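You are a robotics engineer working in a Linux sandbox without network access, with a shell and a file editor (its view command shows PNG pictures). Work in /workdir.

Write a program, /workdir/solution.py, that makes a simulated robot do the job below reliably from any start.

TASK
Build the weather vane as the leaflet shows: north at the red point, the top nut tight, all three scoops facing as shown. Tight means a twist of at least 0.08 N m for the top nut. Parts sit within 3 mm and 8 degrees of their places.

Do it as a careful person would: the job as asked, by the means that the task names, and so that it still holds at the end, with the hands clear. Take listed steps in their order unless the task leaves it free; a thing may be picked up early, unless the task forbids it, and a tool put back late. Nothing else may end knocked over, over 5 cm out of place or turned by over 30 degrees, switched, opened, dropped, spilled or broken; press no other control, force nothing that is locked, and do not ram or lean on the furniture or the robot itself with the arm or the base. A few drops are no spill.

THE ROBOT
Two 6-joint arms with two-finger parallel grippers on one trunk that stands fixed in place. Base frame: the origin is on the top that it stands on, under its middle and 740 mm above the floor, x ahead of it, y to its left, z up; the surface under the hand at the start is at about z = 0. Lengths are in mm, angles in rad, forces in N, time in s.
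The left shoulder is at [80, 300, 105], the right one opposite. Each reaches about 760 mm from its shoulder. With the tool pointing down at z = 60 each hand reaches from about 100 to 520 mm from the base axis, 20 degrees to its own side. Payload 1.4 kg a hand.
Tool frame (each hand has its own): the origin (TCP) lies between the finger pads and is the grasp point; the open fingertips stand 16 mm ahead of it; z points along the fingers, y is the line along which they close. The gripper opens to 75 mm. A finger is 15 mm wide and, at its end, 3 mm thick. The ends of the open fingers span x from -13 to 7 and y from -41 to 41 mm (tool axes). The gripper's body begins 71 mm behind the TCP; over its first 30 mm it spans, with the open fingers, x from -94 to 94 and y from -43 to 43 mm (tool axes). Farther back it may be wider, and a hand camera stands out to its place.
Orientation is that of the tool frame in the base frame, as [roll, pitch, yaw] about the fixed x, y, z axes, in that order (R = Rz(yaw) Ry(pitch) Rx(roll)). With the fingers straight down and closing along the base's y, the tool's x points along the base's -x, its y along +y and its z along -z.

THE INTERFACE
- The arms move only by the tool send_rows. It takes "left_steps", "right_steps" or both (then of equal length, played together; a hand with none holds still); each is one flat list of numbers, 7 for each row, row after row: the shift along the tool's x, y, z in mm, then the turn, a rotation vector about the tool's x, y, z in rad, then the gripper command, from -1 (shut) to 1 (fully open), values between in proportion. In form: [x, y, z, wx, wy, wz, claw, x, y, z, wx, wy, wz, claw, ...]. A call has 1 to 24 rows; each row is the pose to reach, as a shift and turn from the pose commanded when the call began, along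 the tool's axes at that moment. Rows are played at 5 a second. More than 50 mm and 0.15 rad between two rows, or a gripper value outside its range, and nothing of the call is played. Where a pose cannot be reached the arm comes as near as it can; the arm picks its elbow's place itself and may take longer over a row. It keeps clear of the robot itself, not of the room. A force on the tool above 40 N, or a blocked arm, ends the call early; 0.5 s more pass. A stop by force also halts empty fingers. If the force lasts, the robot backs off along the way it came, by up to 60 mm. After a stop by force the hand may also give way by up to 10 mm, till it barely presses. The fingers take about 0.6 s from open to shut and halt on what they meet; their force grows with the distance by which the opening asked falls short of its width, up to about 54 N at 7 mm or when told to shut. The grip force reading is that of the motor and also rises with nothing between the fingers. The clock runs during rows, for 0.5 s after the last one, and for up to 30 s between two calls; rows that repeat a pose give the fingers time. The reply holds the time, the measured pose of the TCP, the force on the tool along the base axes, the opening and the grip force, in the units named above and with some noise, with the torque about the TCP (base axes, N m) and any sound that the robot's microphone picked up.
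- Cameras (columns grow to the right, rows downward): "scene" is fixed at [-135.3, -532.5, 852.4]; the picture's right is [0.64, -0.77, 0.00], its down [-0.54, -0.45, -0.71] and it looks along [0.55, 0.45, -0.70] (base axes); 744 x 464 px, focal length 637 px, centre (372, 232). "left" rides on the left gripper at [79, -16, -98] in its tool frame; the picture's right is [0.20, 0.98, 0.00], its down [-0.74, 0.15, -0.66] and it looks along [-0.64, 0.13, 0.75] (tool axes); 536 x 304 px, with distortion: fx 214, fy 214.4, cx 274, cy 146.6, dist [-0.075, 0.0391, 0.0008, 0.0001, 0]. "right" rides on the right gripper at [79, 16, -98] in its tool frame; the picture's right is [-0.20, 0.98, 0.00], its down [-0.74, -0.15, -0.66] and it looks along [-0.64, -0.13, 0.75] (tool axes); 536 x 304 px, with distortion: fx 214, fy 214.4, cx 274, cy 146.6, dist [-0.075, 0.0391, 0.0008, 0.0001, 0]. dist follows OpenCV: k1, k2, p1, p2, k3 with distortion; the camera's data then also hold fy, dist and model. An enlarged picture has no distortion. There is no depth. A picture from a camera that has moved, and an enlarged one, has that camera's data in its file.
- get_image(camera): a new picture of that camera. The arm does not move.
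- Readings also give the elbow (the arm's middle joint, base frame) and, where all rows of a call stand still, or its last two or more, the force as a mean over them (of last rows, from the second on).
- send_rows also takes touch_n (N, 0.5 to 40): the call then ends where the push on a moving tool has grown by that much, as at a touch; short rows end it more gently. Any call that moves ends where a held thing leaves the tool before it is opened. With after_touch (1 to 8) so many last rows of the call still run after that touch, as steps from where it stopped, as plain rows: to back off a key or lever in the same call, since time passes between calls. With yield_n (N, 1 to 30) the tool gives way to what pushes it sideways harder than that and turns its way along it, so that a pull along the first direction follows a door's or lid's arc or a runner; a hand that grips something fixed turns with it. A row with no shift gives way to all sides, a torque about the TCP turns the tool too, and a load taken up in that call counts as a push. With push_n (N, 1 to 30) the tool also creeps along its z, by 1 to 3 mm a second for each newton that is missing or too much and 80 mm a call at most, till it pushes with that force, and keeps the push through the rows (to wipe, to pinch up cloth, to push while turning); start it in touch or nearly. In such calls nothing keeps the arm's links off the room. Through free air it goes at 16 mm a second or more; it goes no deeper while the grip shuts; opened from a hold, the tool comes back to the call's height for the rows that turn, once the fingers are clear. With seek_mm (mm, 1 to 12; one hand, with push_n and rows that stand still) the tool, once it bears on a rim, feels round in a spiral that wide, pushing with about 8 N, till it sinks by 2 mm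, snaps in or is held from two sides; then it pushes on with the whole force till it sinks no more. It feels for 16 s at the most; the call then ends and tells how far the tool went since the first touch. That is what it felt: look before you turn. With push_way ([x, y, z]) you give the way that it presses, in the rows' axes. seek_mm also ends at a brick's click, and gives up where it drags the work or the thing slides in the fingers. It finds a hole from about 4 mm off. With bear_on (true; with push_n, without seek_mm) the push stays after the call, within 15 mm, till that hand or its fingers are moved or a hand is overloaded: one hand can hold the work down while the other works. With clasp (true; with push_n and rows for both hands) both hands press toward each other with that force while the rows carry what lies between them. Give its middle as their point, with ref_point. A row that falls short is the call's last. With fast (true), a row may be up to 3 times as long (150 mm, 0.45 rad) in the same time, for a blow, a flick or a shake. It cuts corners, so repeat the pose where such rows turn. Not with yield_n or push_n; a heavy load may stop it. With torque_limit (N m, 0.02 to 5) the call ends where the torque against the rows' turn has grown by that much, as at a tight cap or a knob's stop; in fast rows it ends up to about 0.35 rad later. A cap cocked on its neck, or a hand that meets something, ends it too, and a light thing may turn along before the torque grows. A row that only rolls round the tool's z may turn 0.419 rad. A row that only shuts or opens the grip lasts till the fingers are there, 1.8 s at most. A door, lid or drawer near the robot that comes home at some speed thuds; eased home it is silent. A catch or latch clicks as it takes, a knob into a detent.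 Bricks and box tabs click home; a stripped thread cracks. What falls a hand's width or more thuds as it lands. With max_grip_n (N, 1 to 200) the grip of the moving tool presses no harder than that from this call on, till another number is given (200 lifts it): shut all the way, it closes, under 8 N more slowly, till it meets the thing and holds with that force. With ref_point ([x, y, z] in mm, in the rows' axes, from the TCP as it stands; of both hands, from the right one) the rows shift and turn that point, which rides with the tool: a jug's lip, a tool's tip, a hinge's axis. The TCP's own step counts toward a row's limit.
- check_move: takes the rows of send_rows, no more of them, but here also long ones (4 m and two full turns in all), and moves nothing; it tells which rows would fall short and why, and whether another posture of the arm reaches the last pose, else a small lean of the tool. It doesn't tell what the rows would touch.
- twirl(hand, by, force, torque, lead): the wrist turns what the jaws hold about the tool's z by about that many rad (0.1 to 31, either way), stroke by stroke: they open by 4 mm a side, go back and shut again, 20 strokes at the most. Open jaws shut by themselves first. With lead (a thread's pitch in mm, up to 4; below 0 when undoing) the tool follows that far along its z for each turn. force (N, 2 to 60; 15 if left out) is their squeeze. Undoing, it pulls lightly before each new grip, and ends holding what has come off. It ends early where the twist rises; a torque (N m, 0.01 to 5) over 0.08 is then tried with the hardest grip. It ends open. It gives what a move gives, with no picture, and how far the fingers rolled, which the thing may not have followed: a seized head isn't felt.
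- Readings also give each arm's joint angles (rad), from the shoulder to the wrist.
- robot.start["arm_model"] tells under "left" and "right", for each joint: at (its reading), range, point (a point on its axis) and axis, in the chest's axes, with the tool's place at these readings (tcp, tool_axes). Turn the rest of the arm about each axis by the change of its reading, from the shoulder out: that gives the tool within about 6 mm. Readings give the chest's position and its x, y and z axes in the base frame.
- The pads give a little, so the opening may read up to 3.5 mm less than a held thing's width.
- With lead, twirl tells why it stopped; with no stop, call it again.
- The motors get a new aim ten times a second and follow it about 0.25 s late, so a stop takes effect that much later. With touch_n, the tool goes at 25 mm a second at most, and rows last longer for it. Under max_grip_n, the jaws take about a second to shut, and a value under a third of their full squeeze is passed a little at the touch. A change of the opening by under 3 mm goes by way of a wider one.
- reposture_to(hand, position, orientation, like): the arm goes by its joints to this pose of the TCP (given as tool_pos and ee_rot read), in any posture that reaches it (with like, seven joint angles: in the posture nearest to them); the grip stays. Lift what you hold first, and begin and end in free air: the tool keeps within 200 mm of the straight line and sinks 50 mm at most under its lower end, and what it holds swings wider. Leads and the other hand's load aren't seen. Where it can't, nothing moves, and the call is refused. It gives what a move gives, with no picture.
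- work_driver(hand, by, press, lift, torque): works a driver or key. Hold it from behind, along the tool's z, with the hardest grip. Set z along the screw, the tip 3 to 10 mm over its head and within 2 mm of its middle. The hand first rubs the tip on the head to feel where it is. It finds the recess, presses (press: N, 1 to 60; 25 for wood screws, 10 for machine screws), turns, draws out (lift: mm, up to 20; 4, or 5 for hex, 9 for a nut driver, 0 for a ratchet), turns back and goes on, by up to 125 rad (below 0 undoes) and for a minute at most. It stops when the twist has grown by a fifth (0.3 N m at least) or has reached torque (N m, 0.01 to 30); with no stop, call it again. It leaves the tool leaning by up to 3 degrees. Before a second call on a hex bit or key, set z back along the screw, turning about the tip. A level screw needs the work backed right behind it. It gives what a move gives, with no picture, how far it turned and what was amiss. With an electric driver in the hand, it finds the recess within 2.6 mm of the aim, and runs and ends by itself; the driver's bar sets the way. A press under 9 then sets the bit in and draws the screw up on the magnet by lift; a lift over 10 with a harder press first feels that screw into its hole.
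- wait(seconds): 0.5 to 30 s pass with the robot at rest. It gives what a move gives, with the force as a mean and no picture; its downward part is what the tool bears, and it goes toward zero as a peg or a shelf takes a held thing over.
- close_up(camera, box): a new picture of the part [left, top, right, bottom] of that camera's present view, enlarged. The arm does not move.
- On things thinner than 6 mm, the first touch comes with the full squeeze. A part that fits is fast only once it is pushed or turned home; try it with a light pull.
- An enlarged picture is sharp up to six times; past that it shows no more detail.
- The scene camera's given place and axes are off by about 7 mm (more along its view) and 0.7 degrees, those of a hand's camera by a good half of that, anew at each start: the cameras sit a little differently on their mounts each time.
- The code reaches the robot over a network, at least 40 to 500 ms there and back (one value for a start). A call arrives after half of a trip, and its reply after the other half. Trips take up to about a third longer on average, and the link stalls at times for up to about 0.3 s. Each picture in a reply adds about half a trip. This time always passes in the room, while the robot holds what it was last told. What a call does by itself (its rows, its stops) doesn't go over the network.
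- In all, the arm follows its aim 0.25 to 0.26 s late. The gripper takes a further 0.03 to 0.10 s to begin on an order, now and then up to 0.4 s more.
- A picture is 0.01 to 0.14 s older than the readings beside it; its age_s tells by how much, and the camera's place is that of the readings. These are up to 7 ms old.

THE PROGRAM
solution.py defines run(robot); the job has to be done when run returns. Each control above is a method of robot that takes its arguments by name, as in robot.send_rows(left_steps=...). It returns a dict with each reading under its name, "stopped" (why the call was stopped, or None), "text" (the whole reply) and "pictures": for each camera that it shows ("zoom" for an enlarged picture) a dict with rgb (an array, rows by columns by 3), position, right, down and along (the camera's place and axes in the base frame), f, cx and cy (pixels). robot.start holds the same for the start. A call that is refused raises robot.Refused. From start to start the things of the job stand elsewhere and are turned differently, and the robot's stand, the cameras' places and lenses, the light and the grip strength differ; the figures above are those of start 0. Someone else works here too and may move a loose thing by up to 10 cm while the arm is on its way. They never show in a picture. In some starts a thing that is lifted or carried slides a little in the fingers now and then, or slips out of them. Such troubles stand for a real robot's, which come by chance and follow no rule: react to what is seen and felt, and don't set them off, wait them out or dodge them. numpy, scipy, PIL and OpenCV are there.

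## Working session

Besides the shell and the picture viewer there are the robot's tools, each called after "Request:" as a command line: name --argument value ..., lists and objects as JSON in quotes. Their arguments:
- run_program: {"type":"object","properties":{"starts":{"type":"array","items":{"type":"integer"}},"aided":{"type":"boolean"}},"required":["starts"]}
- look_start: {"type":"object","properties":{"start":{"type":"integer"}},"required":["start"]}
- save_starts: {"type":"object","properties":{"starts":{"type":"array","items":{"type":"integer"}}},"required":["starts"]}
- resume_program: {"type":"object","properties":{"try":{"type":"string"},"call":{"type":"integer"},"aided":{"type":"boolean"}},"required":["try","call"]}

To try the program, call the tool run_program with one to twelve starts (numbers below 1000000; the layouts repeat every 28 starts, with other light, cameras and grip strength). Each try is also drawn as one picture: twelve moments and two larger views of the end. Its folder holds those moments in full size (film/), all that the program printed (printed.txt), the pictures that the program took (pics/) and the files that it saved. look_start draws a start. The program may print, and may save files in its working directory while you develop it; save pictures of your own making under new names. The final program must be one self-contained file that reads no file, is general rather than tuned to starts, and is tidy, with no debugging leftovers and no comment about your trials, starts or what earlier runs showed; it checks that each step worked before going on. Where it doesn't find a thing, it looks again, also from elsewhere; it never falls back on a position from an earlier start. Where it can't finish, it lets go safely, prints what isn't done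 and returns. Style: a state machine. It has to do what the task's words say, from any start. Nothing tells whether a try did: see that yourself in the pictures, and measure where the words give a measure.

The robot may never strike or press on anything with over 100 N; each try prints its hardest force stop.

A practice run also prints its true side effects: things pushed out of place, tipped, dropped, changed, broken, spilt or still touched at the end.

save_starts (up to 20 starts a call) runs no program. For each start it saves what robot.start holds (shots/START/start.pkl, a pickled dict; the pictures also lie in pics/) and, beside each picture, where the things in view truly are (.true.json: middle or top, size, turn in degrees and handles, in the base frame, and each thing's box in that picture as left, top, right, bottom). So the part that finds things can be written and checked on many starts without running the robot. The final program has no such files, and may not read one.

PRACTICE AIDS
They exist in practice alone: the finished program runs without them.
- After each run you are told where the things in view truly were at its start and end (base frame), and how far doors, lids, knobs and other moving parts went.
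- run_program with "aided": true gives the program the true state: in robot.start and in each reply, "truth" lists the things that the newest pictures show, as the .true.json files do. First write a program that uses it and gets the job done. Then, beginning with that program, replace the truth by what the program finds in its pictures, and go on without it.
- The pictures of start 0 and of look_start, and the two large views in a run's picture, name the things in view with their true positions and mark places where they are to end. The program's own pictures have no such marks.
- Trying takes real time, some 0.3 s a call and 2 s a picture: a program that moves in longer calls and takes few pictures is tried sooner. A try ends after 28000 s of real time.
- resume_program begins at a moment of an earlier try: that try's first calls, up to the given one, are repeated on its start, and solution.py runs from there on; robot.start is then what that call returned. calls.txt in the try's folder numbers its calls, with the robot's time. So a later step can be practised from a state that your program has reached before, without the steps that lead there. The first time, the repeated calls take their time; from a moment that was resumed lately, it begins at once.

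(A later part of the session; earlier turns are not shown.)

```bash
cd /workdir; cat src/b_shape.py | sed -n 1,158p | grep -n "def \|^class " ; grep -n "def \|^class " src/a_geom.py src/d_fit.py src/h_cal.py; cat src/i_find.py | sed -n 1,60p; cat tmp/dev.py; cat tmp/mk.py; cat tmp/full.py
```

```text
4:def box(x, y, z):
10:def ring(radius, z, count=32):
15:def lathe(profile, count=32):
19:def frame(width, depth, z, centre=(0, 0)):
24:def grid(length, width, count=5):
29:def spun(points, angle):
33:def thinned(points, grain):
37:class Block:
40:    def __init__(self, *solids):
48:    def gap(self, points, within):
51:    def hides(self, eye, points, margin=0.0):
69:class Shape(Block):
76:    def __init__(self, solids, lines=(), spacing=1.5, crease=50 * DEG):
80:        def sample(a, b, n1, n2, outward, sharp, tone):
100:    def outline(self, eye):
110:    def skin(self):
121:    def core(self):
126:    def tree(self):
130:    def filling(self):
135:    def gap(self, points, within):
src/a_geom.py:21:def rot(vector):
src/a_geom.py:25:def rotvec(matrix):
src/a_geom.py:29:def pose(position=(0, 0, 0), turn=np.eye(3)):
src/a_geom.py:36:def inv(T):
src/a_geom.py:40:def apply(T, points):
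src/a_geom.py:44:def unit(v):
src/a_geom.py:49:def norm(v):
src/a_geom.py:53:def wrap(angle, period=2 * np.pi):
src/a_geom.py:57:def azimuth(v):
src/a_geom.py:61:def angle_between(a, b):
src/a_geom.py:65:def swing(a, b):
src/a_geom.py:73:def shifted(T, shift):
src/a_geom.py:77:def nudged(T, step):
src/a_geom.py:82:def difference(T, origin):
src/a_geom.py:87:def turned_about(T, point, vector):
src/a_geom.py:92:def upright(position, yaw=0.0):
src/a_geom.py:96:def spin(yaw):
src/a_geom.py:100:def stiffness(shift, turn):
src/d_fit.py:4:def behind_balls(balls, eye, points):
src/d_fit.py:24:class View:
src/d_fit.py:27:    def __init__(self, picture, cast=(0, 0)):
src/d_fit.py:43:    def eye(self):
src/d_fit.py:47:    def chroma(self):
src/d_fit.py:53:    def project(self, points):
src/d_fit.py:57:    def rays(self, pixels):
src/d_fit.py:61:    def on_level(self, pixels, z):
src/d_fit.py:65:    def sees(self, points, border=3):
src/d_fit.py:78:    def sample(self, image, pixels):
src/d_fit.py:82:    def edges(self, shrink, tone, sector):
src/d_fit.py:85:            def shrunk(image):
src/d_fit.py:100:class Trace:
src/d_fit.py:103:    def __init__(self, shape, T, view, reach, most=260, whole=False):
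src/d_fit.py:135:    def search(self, along, tones, reach):
src/d_fit.py:151:    def residuals(self, T, swell, blur):
src/d_fit.py:166:class Fit:
src/d_fit.py:173:    def __init__(self, T, score=0.0, info=np.zeros((6, 6)), share=0.0, least=0.0):
src/d_fit.py:177:def fit(shape, start, views, prior, reaches=(6, 3, 1.5), most=260, anchor=None):
src/d_fit.py:208:def best_fit(shape, starts, views, prior, anchor=None, tries=24, good=0.7, reaches=(4, 2.5, 1.5, 1)):
src/d_fit.py:212:    def merit(found):
src/d_fit.py:226:def slide(shape, starts, view, reach, keep=3, grain=1.2, level=False, allowed=None):
src/h_cal.py:5:def whitener(info, shift, turn):
src/h_cal.py:11:def sight_fingers(room, arm):
src/h_cal.py:21:def fit_base(view, guesses, reach):
src/h_cal.py:32:def redness(view, points):
src/h_cal.py:37:def search_base(view):
src/h_cal.py:55:def note_base(arm, view, found):
src/h_cal.py:59:def calibrate(room, base):
src/h_cal.py:61:    def misfits(values):
src/h_cal.py:83:def find_base(room):
src/h_cal.py:101:def learn_arm(room, arm, count=6):
src/h_cal.py:105:    def sameness(q):


# ---------------------------------------------------------------- finding the loose parts

# The colours of the parts against grey, as log(red / green) and log(blue / green).
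HUES = {'scoop': (0.62, -0.6), 'nut': (-0.34, 0.48), 'north': (0.75, -0.06), 'south': (-0.26, 0.41),
        'east': (0.2, -0.98), 'west': (-0.43, -0.31)}
NEAREST, FARTHEST, WIDEST = 110.0, 630.0, 600.0


# The ways in which a part may stand or lie: pitch, roll, period and step of its yaw in degrees, and how odd it is.
RESTS = {'scoop': [(-75, 0, 360, 15, 0), (-54, 0, 360, 15, 0), (-105, 0, 360, 15, 0), (0, 0, 360, 15, 0),
                   (90, 0, 360, 15, 0.03), (-40, -70, 360, 20, 0.03), (-40, 70, 360, 20, 0.03)],
         'sleeve': [(0, 0, 1, 1, 0), (90, 0, 180, 7.5, 0)],
         'nut': [(0, 0, 1, 1, 0), (180, 0, 1, 1, 0.04), (90, 0, 360, 20, 0.04)],
         'arrow': [(0, 0, 360, 5, 0), (180, 0, 360, 5, 0.04), (0, 90, 360, 5, 0.04), (0, -90, 360, 5, 0.04)],
         'wheel': [(0, 0, 120, 5, 0), (180, 0, 120, 5, 0.15)],
         **dict.fromkeys(SIGNS, [(0, 0, 180, 12, 0), (90, 0, 360, 10, 0.02), (55, 0, 360, 15, 0.06),
                                 (0, 90, 360, 12, 0.08), (0, 180, 180, 12, 0.1)])}
# The ways in which a part is laid down, likewise.
STEADY = {'scoop': [(-75, 0, 360, 30, 0)], 'sleeve': [(0, 0, 360, 45, 0), (180, 0, 360, 45, 0), (90, 0, 360, 30, 1.5)],
          'nut': [(0, 0, 360, 30, 0), (180, 0, 360, 45, 1.5), (90, 0, 360, 45, 2.5)],
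          'arrow': [(0, 0, 360, 20, 0), (180, 0, 360, 30, 1.5)], 'wheel': [(0, 0, 360, 20, 0)],
          **dict.fromkeys(SIGNS, [(90, 0, 360, 30, 0), (-90, 0, 360, 30, 0)])}


@functools.cache
def turns_of(rest):
    pitch, roll, period, step, _ = rest
    return [rot(Z * yaw * DEG) @ rot(Y * pitch * DEG) @ rot(X * roll * DEG) for yaw in np.arange(0, period, step)]


def laid(shape, turn, place):
    """The pose of a shape, so turned, that has its middle above a place and its lowest point level with it."""
    corners = np.vstack(shape.corners) @ turn.T
    return pose(place - np.r_[(turn @ shape.middle)[:2], corners[:, 2].min()], turn)


def hue_match(view, kind):
    """Which pixels have a part's colour."""
    if kind not in view.layers:
        hue = np.array(HUES[kind])
        along, across = (view.chroma @ way / (hue @ hue) for way in (hue, hue[::-1] * [-1, 1]))
        view.layers[kind] = (along > 0.45) & (np.abs(across) < 0.33 * along)
    return view.layers[kind]


def silhouette(view, shape, T):
    mask = np.zeros(view.known.shape, np.uint8)
    for corners in shape.corners:
        pixels = np.clip(view.project(apply(T, corners)), -5000, 5000).round().astype(np.int32)
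        cv2.fillConvexPoly(mask, cv2.convexHull(pixels), 1)
    return mask > 0


def colour_share(view, kind, T):
    """How much of what is in sight of a part, at this pose, has its colour."""
    points = apply(T, SHAPES[kind].core)
    pixels = view.project(points[view.sees(points)]).round().astype(int)
    if not len(pixels):

# ---- development helpers
import pickle, time, os, builtins
def note(*a):
    with open('log.txt', 'a') as f: builtins.print(*a, file=f)
np.set_printoptions(precision=2, suppress=True, linewidth=170)
_shown = [0]
def show(name, view, items, found=None, before=None):
    im = (255 * (view.rgb / 255.) ** 0.7).astype(np.uint8).copy()
    for sh, T in items:
        t = Trace(sh, T, view, None, 400)
        if t.count:
            for p in t.pixels: cv2.circle(im, tuple(np.round(p * 16).astype(int)), 10, (0, 255, 0), -1, cv2.LINE_AA, 4)
    _shown[0] += 1
    text = '%03d %s' % (_shown[0], name) + (' %.2f' % found.score if found else '')
    cv2.putText(im, text, (4, 14), 0, 0.5, (255, 0, 255), 1)
    os.makedirs('dbg', exist_ok=True)
    cv2.imwrite('dbg/%03d.jpg' % _shown[0], im[:, :, ::-1])
    keep = dict(vars(view)); keep.pop("chroma", None); keep.pop("log"); keep.pop('layers'); keep.pop('known'); keep['blockers'] = [(_kind(s), T, m) for s, T, m in view.blockers]
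    pickle.dump((name, keep, [(_kind(s), T) for s, T in items], before), open('dbg/%03d.pkl' % _shown[0], 'wb'))
    note(text, difference(found.pose, before) * [1, 1, 1, 57.3, 57.3, 57.3] if before is not None else '')
def _kind(s):
    return next((k for k, v in {**SHAPES, 'base': BASE, 'racks': RACKS}.items() if v is s), None)
LOG = []
def report(arm, what, ref=None):
    LOG.append((what, arm.side, arm.aim, arm.read_pose(), {k: v for k, v in arm.link.readings.items() if k.startswith(arm.name)}, arm.grip)); pickle.dump(LOG, open('log.pkl', 'wb'))
    r = arm.link.readings; d = difference(arm.read_pose(), arm.aim) * [1, 1, 1, 57.3, 57.3, 57.3]
    extra = [l for l in r['text'].split('\n') if not l.startswith(('left', 'right', 'clock', 'chest', 'truth'))]
    note('  [%d t%.0f] %s lag' % (CALLS[0], r['clock'], what), d, 'F', np.array(r.get(arm.name + '_mean force', arm.reading('contact_force'))), 'w', arm.reading('grip_width'), arm.reading('gripper_force'),
          '' if ref is None else difference(arm.tool @ arm.grip, ref) * [1, 1, 1, 57.3, 57.3, 57.3], r['stopped'] or '', ' '.join(extra)[:300])
SEEN = []; CALLS = [0]; SPENT = {}
class Counting:
    def __init__(self, robot): self._r = robot; self.start = robot.start; self.Refused = robot.Refused
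    def __getattr__(self, name):
        def call(**k):
            t = time.time(); out = getattr(self._r, name)(**k); CALLS[0] += 1
            if out.get('stopped') or 'sound' in out.get('text', '').lower(): note('  !! call', CALLS[0], name, out.get('stopped'), [l for l in out['text'].split('\n') if 'sound' in l.lower() or 'stop' in l.lower()])
            for th in out.get('truth') or []:
                key = (th['name'], tuple(th['centre']), th['tilt'])
                if name != 'send_rows' and not any(k[0] == key[0] and norm(np.subtract(k[1], key[1])) < 2.5 and abs(k[2] - key[2]) < 3 for k in SEEN):
                    SEEN.append(key); note('     truth', CALLS[0], th['name'], th['centre'], th['yaw'], th['tilt'])
            s = SPENT.setdefault(name, [0, 0]); s[0] += 1; s[1] += round(time.time() - t, 2)
            return out
        return call
def save(room, name, **more):
    state = dict(calls=CALLS[0], base=room.base.pose, things=[(t.kind, t.pose) for t in room.things], more=more,
                 arms=[dict(aim=a.aim, opening=a.opening, mount=a.mount, lens=a.lens, errors=a.errors, sightings=a.sightings, fingers=a.fingers, grip=a.grip, held=room.things.index(a.held) if a.held else None) for a in room.arms])
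    pickle.dump(state, open(name + '.pkl', 'wb')); note('SAVED', name, 'after call', CALLS[0], 'cpu %.0f' % time.process_time(), SPENT)
def load(robot, path):
    state = pickle.load(open(path, 'rb')); link = Link(robot); arms = []
    things = [Thing(k, SHAPES[k], T) for k, T in state['things']]
    for name, d in zip(('left', 'right'), state['arms']):
        a = Arm.__new__(Arm); vars(a).update(d, link=link, name=name, side=1 if name == 'left' else -1)
        a.held = None if d['held'] is None else things[d['held']]; arms.append(a)
    room = Room(arms); room.set_base(state['base']); room.things = things; CALLS[0] = state['calls']
    return room, state['more']
def from_truth(room, truth):
    b = [t for t in truth if 'base' in t['name']][0]['centre']; W = room.base.pose @ inv(upright((b[0], b[1], 11)))
    for t in truth:
        kind = [k for k in SHAPES if k in t['name']]
        if kind and kind[0] != 'scoop':
            sh = SHAPES[kind[0]]; yaw = t['yaw'] * DEG + (np.pi / 2 if kind[0] in SIGNS else 0)
            T = upright(t['centre'], yaw) @ pose((0, 0, -t['size'][2] / 2))
            room.things.append(Thing(kind[0], sh, W @ T))
def all_truth(n):
    import json
    tr = {}
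    for c in ('scene', 'left', 'right'):
        for t in json.load(open(f'/workdir/shots/{n % 28}/pics/000_{c}.true.json'))['things']: tr[(t['name'], tuple(t['centre']))] = t
    return list(tr.values())
def start_number():
    return int(os.path.basename(os.getcwd()).split('start')[1].split('_')[0])
import io
def _names():
    g = globals(); d = {('class', k): v for k, v in g.items() if isinstance(v, type) and k in ('Builder', 'Room', 'Arm', 'Link', 'Thing', 'Plan', 'Goal', 'Block', 'Shape', 'Fit', 'Cloud')}
    d.update({('shape', k): v for k, v in SHAPES.items()}); d.update({('obj', k): g[k] for k in ('BASE', 'RACKS', 'TRUNK', 'FEET', 'TRAY')}); return d
def checkpoint(b, state):
    ids = {id(v): k for k, v in _names().items()}; ids[id(b.robot)] = 'robot'
    class P(pickle.Pickler):
        def persistent_id(self, o): return ids.get(id(o))
    link = b.room.arms[0].link; link.readings = {k: v for k, v in link.readings.items() if k not in ('pictures', 'truth')}
    os.makedirs('st', exist_ok=True); name = '%04d_%s_%s' % (CALLS[0], state.__name__, b.thing.kind if b.thing else '')
    with open('st/' + name + '.pkl', 'wb') as f: P(f).dump((b, state.__name__, CALLS[0]))
    note('== STATE', name, 't=%.0f cpu=%.0f' % (link.readings['clock'], time.process_time()))
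def restore(robot, path):
    names = _names(); names['robot'] = robot
    class U(pickle.Unpickler):
        def persistent_load(self, k): return names[k]
    b, state, CALLS[0] = U(open(path, 'rb')).load()
    return b, getattr(b, state)

import builtins
def print(*a, **k):
    note('>>>', *a); builtins.print('[%d]' % CALLS[0], *a, **k)
# kinematic dry run of the state machine: python3 mk.py STATE.pkl   (run inside a scratch folder)
import sys,glob,pickle,time; sys.path[:0]=['/workdir/tmp']
from mock import Mock
for _f in sorted(glob.glob('/workdir/src/*.py'))+['/workdir/tmp/dev.py']: exec(compile(open(_f).read(),_f,'exec'))
show=report=lambda *a,**k:None
LINES=[]
print=builtins.print
def note(*a): LINES.append(' '.join(map(str,a)))
CUR=['']; SPENT={}; LAST=[time.process_time()]
def checkpoint(b,state):
    SPENT[CUR[0]]=SPENT.get(CUR[0],0)+time.process_time()-LAST[0]; LAST[0]=time.process_time(); CUR[0]=state.__name__; B[0]=b; STROKES[0]=0
B=[None]; STROKES=[0]
class M(Mock):
    def send_rows(s,**k):
        r=Mock.send_rows(s,**k)
        for h in ('left','right'):
            if h+'_steps' in k:
                r[h+'_wrist_torque']=[0,0,0]
                if k[h+'_steps'][-1]==-1:
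                    arm=B[0].room.arms[h=='right']
                    r[h+'_grip_width']=25 if CUR[0]=='tighten' else 0 if CUR[0]=='turn' else B[0].plan.width-1.5
                    if CUR[0]=='tighten': STROKES[0]+=1; r[h+'_wrist_torque']=[0,0,0.2*(STROKES[0]>50)]
        return r
survey=lambda *a,**k:None
def inspect(room,thing):
    centre, size = thing.centre, norm(thing.shape.half)
    for arm in sorted(room.arms, key=lambda a: norm(centre[:2] - [60, 300 * a.side])):
        eyes, _, elevation, distance = room.around(centre, (150 + size / 2, 300), (30 * DEG, 80 * DEG))
        if room.visit(arm, thinned(thing.corners, 12) + 3 * Z, eyes, distance / 200 + np.abs(elevation - 55 * DEG), margin=18, subject=[thing]): break
    return True
look_at=lambda room,arm,thing:thing.pose
fit_held=lambda *a:True
read_wheel=lambda *a:True
anchor=lambda *a:None
sight_fitted=lambda room,arm,thing:Fit(thing.pose,.8)
_sv=side_view
def side_view(*a):
    r=_sv(*a)
    if len(r)<2: note('NO SIDE VIEW')
    return r
def setup(path):
    m=M(0); st=pickle.load(open(path,'rb'))
    for h,a in zip(('left','right'),st['arms']):
        m.r[h+'_tool_pos']=list(a['aim'][:3,3]); m.r[h+'_ee_rot']=list(Rotation.from_matrix(a['aim'][:3,:3]).as_euler('xyz')); m.r[h+'_grip_width']=a['opening']
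        m.M[h]=a['mount']
    m.start=m.r; b=Builder(m); b.room,_=load(m,path); b.calibrated=True
    return m,b

def layout(n):
    m,b=setup('/workdir/runs/018_start56/cal.pkl'); room=b.room; tr=all_truth(n); rnd=np.random.default_rng(n)
    room.things=[Thing(k,SHAPES[k]) for k in ORDER]
    c=[t for t in tr if 'base' in t['name']][0]['centre']; room.set_base(upright((c[0],c[1],11))); used=[]
    for th in room.things:
        c=[t for t in tr if th.kind in t['name'] and not any(t is u for u in used)]
        if not c:
            th.pose=laid(th.shape,rot(Y*-75*DEG) if th.kind=='scoop' else np.eye(3),np.array([300+50*len(used)%150,-330,11.])); used.append(None); note('GUESS',th.kind); continue
        t=c[0]; used.append(t); place=np.r_[t['centre'][:2],t['foot_top_z'][0]]
        if th.kind=='scoop':
            th.pose=laid(th.shape,rot(Z*(t['yaw']+90)*DEG)@rot(-Y*t['tilt']*DEG),place)
            if t['tilt']>20: th.pose=laid(th.shape,th.pose[:3,:3],np.r_[place[:2],room.floor(place)])
        elif th.kind=='sleeve' and t['tilt']>45: th.pose=laid(th.shape,rot(Z*t['yaw']*DEG)@rot(Y*np.pi/2),np.r_[place[:2],t['centre'][2]-9])
        elif th.kind=='wheel': th.pose=upright(np.r_[place[:2],max(place[2],room.floor(place))],t['yaw']*DEG)
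        else: th.pose=laid(th.shape,rot(Z*(t['yaw']*DEG+(np.pi/2 if th.kind in SIGNS else 0))),place)
    return m,b
def summary(tag,m):
    odd=[l for l in LINES if not l.startswith('stroke') and (not l.startswith('plan') or 'True' in l or float(l.split()[4])>2.8)]
    print(tag,'t%.0f'%m.r['clock'],{k:round(v) for k,v in SPENT.items() if v>12} or '','; '.join(l.replace('plan ','').replace(' turn 0.0','').replace(' relay False','').replace('cost ','').replace('lean ','/').replace('left','L').replace('right','R') for l in odd),flush=True)
if __name__=='__main__':
  for n in sys.argv[1:]:
    LINES.clear(); SPENT.clear(); m,b=layout(int(n)); b.MOST_SETBACKS_A_PART=2
    b.run(b.choose); summary(n,m)

def run(robot):
    robot = Counting(robot); builder = Builder(robot)
    builder.run(builder.calibrate)
    note('END', SPENT, time.process_time())
```

```bash
cd /workdir; cat tmp/mock.py; sed -n 33,68p src/b_shape.py; sed -n 108,158p src/b_shape.py; sed -n 55,129p src/h_cal.py; cat tmp/ck.py; grep -n "^def " src/i_find.py
```

```text
import pickle,json,sys,numpy as np
from scipy.spatial.transform import Rotation as Ro
class Mock:
    class Refused(Exception): pass
    def __init__(s,n):
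        s.start=pickle.load(open(f'/workdir/shots/{n}/start.pkl','rb')); s.r=dict(s.start,text='',stopped=None); s.n=0; s.rows=0; s.pics=0
        s.M={h:np.linalg.inv(s.T(h))@s.C(s.start['pictures'][h]) for h in('left','right')}
    def T(s,h):
        T=np.eye(4); T[:3,:3]=Ro.from_euler('xyz',s.r[h+'_ee_rot']).as_matrix(); T[:3,3]=s.r[h+'_tool_pos']; return T
    def C(s,p):
        T=np.eye(4); T[:3]=np.c_[p['right'],p['down'],p['along'],p['position']]; return T
    def send_rows(s,**k):
        s.n+=1
        for h in('left','right'):
            if h+'_steps' in k:
                rows=np.array(k[h+'_steps']).reshape(-1,7); a=np.vstack([np.zeros(7),rows]); s.rows+=len(rows)
                R=Ro.from_rotvec(a[:,3:6]); f=3 if k.get('fast') else 1
                assert len(rows)<=24 and np.linalg.norm(np.diff(a[:,:3],axis=0),axis=1).max()<50*f and (R[1:]*R[:-1].inv()).magnitude().max()<0.15*f and np.isfinite(rows).all()
                R=Ro.from_euler('xyz',s.r[h+'_ee_rot']); s.r=dict(s.r,clock=s.r['clock']+len(rows)/5+0.5)
                s.r[h+'_tool_pos']=list(s.r[h+'_tool_pos']+R.apply(rows[-1,:3])); s.r[h+'_ee_rot']=list((R*Ro.from_rotvec(rows[-1,3:6])).as_euler('xyz'))
                s.r[h+'_grip_width']=37.5*(1+rows[-1,6])
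        return s.r
    def pic(s,h):
        s.pics+=1; C=s.T(h)@s.M[h]; p=dict(s.start['pictures'][h]); p.pop('dist')
        return dict(p,right=C[:3,0],down=C[:3,1],along=C[:3,2],position=C[:3,3])
    def close_up(s,camera,box): return dict(pictures=dict(zoom=s.pic(camera)))
    def get_image(s,camera): return dict(truth=[dict(name="nut",centre=[0,0,0],yaw=0,tilt=0)],pictures={camera:s.pic(camera)})
    def wait(s,seconds): return s.r
def thinned(points, grain):
    return points[np.unique(np.round(points / grain), axis=0, return_index=True)[1]]


class Block:
    """Convex solids, each given by its corners, of which only the room that they take matters."""

    def __init__(self, *solids):
        hulls = [ConvexHull(corners) for corners in solids]
        self.planes = [np.unique(hull.equations.round(6), axis=0) for hull in hulls]
        self.corners = [hull.points[hull.vertices] for hull in hulls]
        self.balls = [(c.mean(0), np.linalg.norm(c - c.mean(0), axis=1).max()) for c in self.corners]
        low, high = np.vstack(self.corners).min(0), np.vstack(self.corners).max(0)
        self.middle, self.half = (low + high) / 2, (high - low) / 2

    def gap(self, points, within):
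        return np.min([(points @ planes[:, :3].T + planes[:, 3]).max(-1) for planes in self.planes], 0)

    def hides(self, eye, points, margin=0.0):
        """Which points lie behind the solids, grown by margin, as seen from eye."""
        hidden = np.zeros(len(points), bool)
        rays = points - eye
        length = np.linalg.norm(rays, axis=1)
        rays = rays / length[:, None]
        for planes, (centre, radius) in zip(self.planes, self.balls):
            near = ~hidden & (np.sum((centre - eye) ** 2) - (rays @ (centre - eye)) ** 2 < (radius + margin + 1) ** 2)
            if near.any():
                slope = rays[near] @ planes[:, :3].T
                slope[np.abs(slope) < 1e-9] = 1e-9
                at = (margin - planes[:, 3] - planes[:, :3] @ eye) / slope
                enter = np.where(slope < 0, at, 0).max(1)
                leave = np.where(slope > 0, at, np.inf).min(1)
                hidden[near] = (enter < leave) & (enter < length[near])
        return hidden



    def skin(self):
        """Points all over the surface, about 2 mm apart."""
        patches = []
        for corners in self.corners:
            for a, b, c in corners[ConvexHull(corners).simplices]:
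                count = int(max(norm(b - a), norm(c - a), norm(c - b)) / 1.5) + 1
                u, v = np.array(np.triu_indices(count + 1)) / count
                patches.append(a + np.outer(u, b - a) + np.outer(1 - v, c - a))
        return thinned(np.vstack(patches), 2)

    def core(self):
        """Points well inside the solids."""
        return np.vstack([c.mean(0) + share * (c - c.mean(0)) for c in self.corners for share in (0.6, 0.8)])

    def tree(self):
        return cKDTree(self.skin)

    def filling(self):
        """Balls (x, y, z, radius) that stand for the shape when it is carried."""
        points = thinned(self.skin, 7)
        return np.c_[points, np.ones(len(points))]

    def gap(self, points, within):
        """Distance of points from the shape; where it is over within, a smaller one may be given."""
        gap = np.linalg.norm(np.maximum(np.abs(points - self.middle) - self.half, 0), axis=-1)
        near = gap < within
        if near.any():
            gap[near] = self.tree.query(points[near], eps=0.05)[0]
        return gap


# How a tone stands out from what lies round it, as weights of log red, green and blue.
CONTRAST = {
    'any': (0, 0, 0),
    'dark': (-0.33, -0.33, -0.33),
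    'light': (0.33, 0.33, 0.33),
    'orange': (0.5, 0, -0.5),
    'red': (0.6, -0.6, 0),
    'blue': (-0.6, 0, 0.6),
    'green': (-0.7, 0.7, 0),
    'yellow': (0.2, 0.3, -0.5),
    'wood': (0.9, 0, -0.9),
}
TONES = list(CONTRAST)
CONTRASTS = np.array(list(CONTRAST.values()), np.float32)

def note_base(arm, view, found):
    arm.sightings.append((arm.q, inv(view.pose) @ found.pose, whitener(found.info, 0.3, 0.12 * DEG)))


def calibrate(room, base):
    """Fits the errors of both arms, and the place of the base, to all that the cameras have seen."""
    def misfits(values):
        place, out = upright((*values[:2], BOARD_TOP), values[2]), []
        for arm, scaled in zip(room.arms, values[3:].reshape(2, -1)):
            errors = USUAL_ERRORS + SPREADS * scaled
            camera = arm.camera(errors)
            out.append(scaled)
            if arm.fingers:
                out.append(arm.fingers[1] @ difference(camera @ arm.fingers[0], np.eye(4)))
            if arm.sightings:
                q, seen, weights = (np.array(column) for column in zip(*arm.sightings))
                T = arm.tool_at(q, errors) @ camera @ seen
                turns = Rotation.from_matrix(T[:, :3, :3] @ place[:3, :3].T).as_rotvec()
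                out.append(np.einsum('nij,nj->ni', weights, np.c_[T[:, :3, 3] - place[:3, 3], turns]).ravel())
        return np.concatenate(out)

    start = np.concatenate([base[:2, 3], [azimuth(base[:3, 0])]] + [(a.errors - USUAL_ERRORS) / SPREADS for a in room.arms])
    values = least_squares(misfits, start, loss='soft_l1', f_scale=2, max_nfev=25, ftol=1e-3).x
    for arm, scaled in zip(room.arms, values[3:].reshape(2, -1)):
        arm.errors = USUAL_ERRORS + SPREADS * scaled
    room.set_base(upright((*values[:2], BOARD_TOP), values[2]))


def find_base(room):
    """Raises both arms and looks down from one place after another until the base is found."""
    for arm in room.arms:
        room.park(arm)
        sight_fingers(room, arm)
    room.fixtures.append(Thing('unknown', Block(np.vstack([box((150, 900), 1600, (0, 175)), box((600, 900), 1600, (0, 300))])), np.eye(4)))
    for attempt, y in enumerate((60, 30, 200, -120, 100, 0)):
        arm, middle = room.arms[attempt % 2], np.array([300, y, 30.0])
        eyes, _, elevation, _ = room.around(middle, (340, 420), (45 * DEG, 80 * DEG))
        if room.visit(arm, middle + grid(200, 300), eyes, -elevation, margin=25):
            view = room.screen(arm.look())
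            found = search_base(view)
            if found:
                note_base(arm, view, found)
                return calibrate(room, found.pose)
    raise Setback('the base was not found')


def learn_arm(room, arm, count=6):
    """Looks at the base in postures that differ as much as they can, to learn the arm's errors."""
    tried = [q for q, _, _ in arm.sightings]

    def sameness(q):
        return -np.min([np.linalg.norm((q - old) * [1, 1, 1, 1, 0.8, 0.6], axis=1) for old in tried or [arm.q]], 0)

    for _ in range(2 * count):
        if len(arm.sightings) >= count:
            return
        base = room.base.pose
        points = apply(base, np.vstack([ring(80, DISC_TOP + 1, 12), [[0, 0, MAST_TOP + 1]]]))
        eyes, _, _, distance = room.around(base[:3, 3] + 50 * Z, (210, 330), (20 * DEG, 70 * DEG))
        sure = len(arm.sightings) > 1
        if not room.visit(arm, points, eyes, distance / 400, margin=22 if sure else 29, taste=sameness if sure else None):
            continue
        tried.append(arm.q)
        view = room.screen(arm.look(points, 10 if sure else 30), [room.base])
        turns = (0,) if sure else (-5 * DEG, 0, 5 * DEG)
        sight = base[:3, 3] - view.eye
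        guesses = [shifted(turned_about(base, base[:3, 3], unit(sight) * turn), sight * share)
                   for turn in turns for share in ((0,) if sure else (-0.04, 0, 0.04))]
        found = fit_base(view, guesses, 15 if sure else 45)
        note('base', arm.name, round(found.score, 2), difference(found.pose, base) * [1, 1, 1, 57, 57, 57])
        if found.score > 0.42:
            note_base(arm, view, found)
            calibrate(room, base)
    if len(arm.sightings) < 3:
        raise Setback(f'the {arm.name} camera does not find the base')
exec(open('/workdir/tmp/lib.py').read()); 
exec(open('/workdir/tmp/dev.py').read().split('import builtins\ndef print')[0])
def note(*a): print(*a)
def show(*a): pass
class Rb:
    class Refused(Exception): pass
def ck(run,pat):
    return restore(Rb(),sorted(glob.glob(f'/workdir/runs/{run}/st/{pat}*'))[0])[0]
28:def turns_of(rest):
33:def laid(shape, turn, place):
39:def hue_match(view, kind):
48:def silhouette(view, shape, T):
56:def colour_share(view, kind, T):
69:def overflow(view, kind, T):
79:def mask_known(room, view, things, rest=False):
98:def coloured_leads(room, view, kind):
107:def plain_leads(room, view, kind, fallen):
128:def in_rack(room, T):
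134:def at_rest(room, shape, T, eye):
151:def stem_seen(view, T):
162:def best_spin(kind, T, views):
172:def overlap(room, shape, T):
180:def identify(room, view, kind, place, reach):
208:def follow_lead(room, arm, thing, place, reach):
223:def search_picture(room, arm, fallen):
239:def survey(room, wanted, fallen, near=None):
263:def inspect(room, thing):
```

```bash
cd /workdir; sed -n '/^def inspect/,$p' src/i_find.py; ls runs | tail -12; grep -h "stroke" runs/020_start30/log.txt | tail -22
```

```text
def inspect(room, thing):
    """Looks at a loose part from close by; if it is not there, it counts as missing."""
    centre, size = thing.centre, norm(thing.shape.half)
    points = thinned(thing.corners, 12) + 3 * Z
    for arm in sorted(room.arms, key=lambda a: norm(centre[:2] - [60, 300 * a.side])):
        eyes, _, elevation, distance = room.around(centre, (150 + size / 2, 300), (30 * DEG, 80 * DEG))
        flat = np.abs(unit(eyes - centre) @ thing.pose[:3, 0]) < 0.4
        costs = distance / 200 + np.abs(elevation - 55 * DEG) + flat * (thing.kind in (*SIGNS, 'scoop'))
        if room.visit(arm, points, eyes, costs, margin=18, subject=[thing]):
            return follow_lead(room, arm, thing, centre, 24)
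    return True
018_start81
018_start82
019_start0
020_start28
020_start30
020_start34
020_start35
020_start36
020_start40
020_start45
020_start53
021_start0
```

```bash
cd /workdir; for r in runs/020_*; do n=$(grep -c "^stroke" $r/log.txt); [ $n -gt 0 ] && echo $r && grep "^stroke" $r/log.txt | awk '{printf "%s:%s/%s ", $2,$4,$6} END{print ""}'; done
```

```text
runs/020_start35
5.7:0.07/-0.01 5.4:0.04/-0.01 5.2:0.04/-0.01 4.9:0.0/-0.01 4.6:0.04/-0.01 4.3:-0.01/-0.01 4.1:-0.04/-0.01 3.8:0.08/-0.01 3.5:0.02/-0.01 3.2:0.04/-0.01 2.9:0.04/-0.01 2.7:0.05/-0.01 2.4:0.06/-0.01 2.1:0.03/-0.01 1.8:0.03/-0.01 1.6:0.06/-0.01 1.3:0.05/-0.01 1.0:0.04/-0.01 0.7:0.02/-0.01 0.4:0.05/-0.01 0.2:0.07/-0.01 0:0.14/-0.01 0:0.17/-0.01 
runs/020_start36
5.6:0.05/0.04 5.3:-0.01/0.04 4.9:-0.01/0.04 4.6:0.01/0.04 4.2:0.08/0.04 3.8:0.06/0.04 3.5:0.01/0.04 3.1:0.03/0.04 2.8:0.04/0.04 2.4:0.05/0.04 2.0:-0.03/0.04 1.7:-0.1/0.04 1.3:-0.03/0.04 0.9:0.05/0.04 0.6:0.01/0.04 0.2:0.03/0.04 0:0.24/0.04 0:0.04/0.04 0:0.2/0.04 0:0.11/0.04 0:0.11/0.04 0:0.23/0.04 0:0.07/0.04 0:0.07/0.01 0:0.17/0.01 0:0.1/0.01 0:-0.06/0.01 0:0.16/0.01 0:0.07/0.01 0:0.15/0.01 0:0.18/0.01 
runs/020_start40
5.6:0.07/0.02 5.3:0.01/0.02 4.9:0.01/0.02 4.6:0.03/0.02 4.2:0.02/0.02 3.8:0.02/0.02 3.5:0.1/0.02 3.1:0.07/0.02 2.8:0.03/0.02 2.4:0.02/0.02 2.0:-0.01/0.02 1.7:0.01/0.02 1.3:0.03/0.02 0.9:0.02/0.02 0.6:0.03/0.02 0.2:-0.03/0.02 0:0.13/0.02 0:0.15/0.02 0:0.08/0.02 0:0.25/0.02 0:0.24/0.02 
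```

```bash
cd /workdir; cat tmp/watchdog.py; sed -n 1,20p src/a_geom.py; sed -n 20,31p src/h_cal.py; sed -n '/^def at_rest/,/^def stem_seen/p;/^def overlap/,/^def inspect/p' src/i_find.py
```

```text
# ---- development only: wall-clock watchdog
def _guard(seconds):
    import os, sys, threading, time, ctypes, traceback
    ident = threading.get_ident()
    def watch():
        threading.Event().wait(seconds)
        print('WATCHDOG'); traceback.print_stack(sys._current_frames()[ident], file=sys.stdout); sys.stdout.flush()
        ctypes.pythonapi.PyThreadState_SetAsyncExc(ctypes.c_ulong(ident), ctypes.py_object(KeyboardInterrupt))
        threading.Event().wait(30)
        os._exit(3)
    threading.Thread(target=watch, daemon=True).start()
_inner_run = run
def run(robot):
    _guard(LIMIT)
    return _inner_run(robot)
"""Builds the weather vane of the leaflet with two arms.

Lengths are in mm and angles in rad. A pose is a 4 x 4 matrix.
"""
import collections
import functools
import itertools

import cv2
import numpy as np
from scipy.optimize import least_squares
from scipy.spatial import ConvexHull, cKDTree
from scipy.spatial.transform import Rotation

X, Y, Z = np.eye(3)
DEG = np.pi / 180


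# ---------------------------------------------------------------- poses


def fit_base(view, guesses, reach):
    """The base as one view shows it, wherever that puts it."""
    best = Fit(guesses[0])
    for start in slide(BASE, guesses, view, reach, 3, 2.0):
        found = fit(BASE, start.pose, [view], stiffness(15, 4 * DEG), (10, 6, 3, 1.5, 1.2))
        best = max(best, found, key=lambda f: f.score)
        if best.score > 0.6:
            break
    return best


def at_rest(room, shape, T, eye):
    """T moved along the line of sight until the part lies on what is under it, and what that tells of its pose."""
    standing = shape is SHAPES['scoop'] and T[2, 2] > 0.9
    if standing:
        T = pose(T[:3, 3], swing(T[:3, 2], Z) @ T[:3, :3])
    sight, plugged = unit(apply(T, shape.middle) - eye), in_rack(room, T)
    for _ in range(2):
        corners = apply(T, np.vstack(shape.corners))
        T = shifted(T, sight * (corners[:, 2] - room.floor(corners) - RACK_FLOOR * plugged).min() / max(-sight[2], 0.3))
    propped = np.ptp([room.floor(corners + 8 * way) for way in (X, -X, Y, -Y)]) > 0
    propped |= min(t.shape.gap(apply(inv(t.pose), corners), 10).min() for t in (room.racks, room.base)) < 8
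    height, tilt = (2.5, 3) if plugged or standing else (6, 8) if propped else (1.5, 1.5)
    if shape is SHAPES['scoop'] and not standing:
        height, tilt = max(height, 2.5), 20
    return T, stiffness((8, 8, height), np.array([tilt, tilt, 15]) * DEG)


def stem_seen(view, T):
def overlap(room, shape, T):
    """How much of a part, at this pose, would be inside the racks, the base or another part."""
    points = apply(T, shape.skin[::9])
    points = points[points[:, 2] > BOARD_TOP + RACK_TOP] if in_rack(room, T) else points
    solids = [t for t in room.obstacles() if isinstance(t.shape, Shape) and t.shape is not SHAPES['scoop']]
    return float(np.mean(np.min([Block.gap(t.shape, apply(inv(t.pose), points), 0) for t in solids], 0) < -2))


def identify(room, view, kind, place, reach):
    """The best fit of a part, in whatever way it lies, near a place in a view."""
    shape, fits = SHAPES[kind], []

    def attempt(start, oddness, tries):
        anchor, prior = at_rest(room, shape, start, view.eye)
        found = best_fit(shape, [anchor], [view], prior, tries=tries, reaches=(5, 3, 1.5, 1))
        found.info = found.info + prior
        merit = found.score * min(1, found.share / 0.45) + (0.3 * stem_seen(view, found.pose) if kind == 'scoop' else 0)
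        merit -= oddness + 0.6 * overflow(view, kind, found.pose) + overlap(room, shape, found.pose)
        fits.append((merit - 0.01 * abs(difference(found.pose, anchor)[2]), oddness, found))
        fits.sort(key=lambda entry: -entry[0])

    for rest in RESTS[kind]:
        starts = [laid(shape, turn, np.r_[place[:2], room.floor(place)]) for turn in turns_of(rest)]
        middle = apply(starts[0], shape.middle)
        starts = [shifted(T, view.on_level(view.project(place), middle[2]) - middle) for T in starts]
        for start in slide(shape, starts, view, reach, 2 if rest[4] else 3, 1.5, True):
            attempt(start.pose, rest[4], 0 if rest[4] else 2)
    if not fits:
        return Fit(np.eye(4))
    if kind == 'scoop':
        for T in [found.pose for _, _, found in fits[:3]]:
            attempt(best_spin(kind, T, [view]), 0, 3)
    attempt(fits[0][2].pose, fits[0][1], 10)
    return fits[0][2]


def follow_lead(room, arm, thing, place, reach):
    """Enlarges the picture round a place, and takes the thing to be there if that bears it out."""
    size = 2 * norm(thing.shape.half) + reach
    thing.pose = None
    view = room.screen(arm.look(place + box(size, size, 1.6 * thing.shape.half[2]), 0))
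    mask_known(room, view, [t for t in room.obstacles() if t in room.things])
    found = identify(room, view, thing.kind, place, reach)
    show('lead ' + thing.kind, view, [(thing.shape, found.pose)], found, upright(place))
    needed = {'sleeve': (0.55, 0.45, 0.55), 'arrow': (0.42, 0.3, 0.4), 'wheel': (0.42, 0.3, 0.4)}.get(thing.kind, (0.33, 0, 0.33))
    if (np.greater((found.score, found.least, found.share), needed).all() and colour_share(view, thing.kind, found.pose) > 0.55
            and overflow(view, thing.kind, found.pose) < 0.17 and overlap(room, thing.shape, found.pose) < 0.15):
        thing.note(found)
    return thing.pose is not None


def search_picture(room, arm, fallen):
    """Takes a picture and follows up all that may be a missing part in it."""
    view = room.screen(arm.look())
    show('survey', view, [])
    mask_known(room, view, [thing for thing in room.obstacles() if thing in room.things], True)
    for kind in (*HUES, 'arrow', 'wheel', 'sleeve'):
        if kind == 'arrow':
            mask_known(room, view, [room.racks] if fallen else [room.racks, room.base])
        for thing in [t for t in room.things if t.kind == kind and t.pose is None]:
            leads = coloured_leads(room, view, kind) if kind in HUES else plain_leads(room, view, kind, fallen)
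            if not any(follow_lead(room, arm, thing, place, 28) for place in leads):
                break
            mask_known(room, view, [thing])
    return view


def survey(room, wanted, fallen, near=None):
    """Looks over the whole table, beginning near a place, until the wanted things are found."""
    ys = room.board.pose[1, 3] + np.linspace(30 - WIDEST, WIDEST - 30, 24)
    unseen = np.array([(x, y, 25) for x in np.linspace(NEAREST + 20, FARTHEST - 30, 10) for y in ys])
    unseen = unseen[room.gaps(unseen[:, None], np.zeros(1), room.obstacles(but=[room.board, room.racks])) > 12]
    for _ in range(12):
        if not len(unseen) or all(thing.pose is not None for thing in wanted):
            return
        close = np.linalg.norm(unseen[:, None] - unseen, axis=2) < 190
        best = close.sum(1).argmax() if near is None else np.linalg.norm(unseen - near, axis=1).argmin()
        patch, middle, near = unseen[close[best]], unseen[best], None
        arm = room.arms[int(middle[1] + room.random.uniform(-60, 60) < 0)]
        if not room.is_parked(room.other(arm)):
            room.park(room.other(arm))
        eyes, _, elevation, distance = room.around(patch.mean(0), (260, 400), (45 * DEG, 85 * DEG))
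        costs = np.abs(distance - 340) / 300 + np.abs(elevation - 65 * DEG) + room.random.uniform(0, 0.3, len(eyes))
        done = np.linalg.norm(unseen - middle, axis=1) < 60
        if room.visit(arm, patch, eyes, costs, margin=22):
            view = search_picture(room, arm, fallen)
            rays = unseen - view.eye
            done |= view.sees(unseen, 25) & (np.linalg.norm(rays, axis=1) < 520) & (unit(rays)[:, 2] < -0.6)
        unseen = unseen[~done]


def inspect(room, thing):
```

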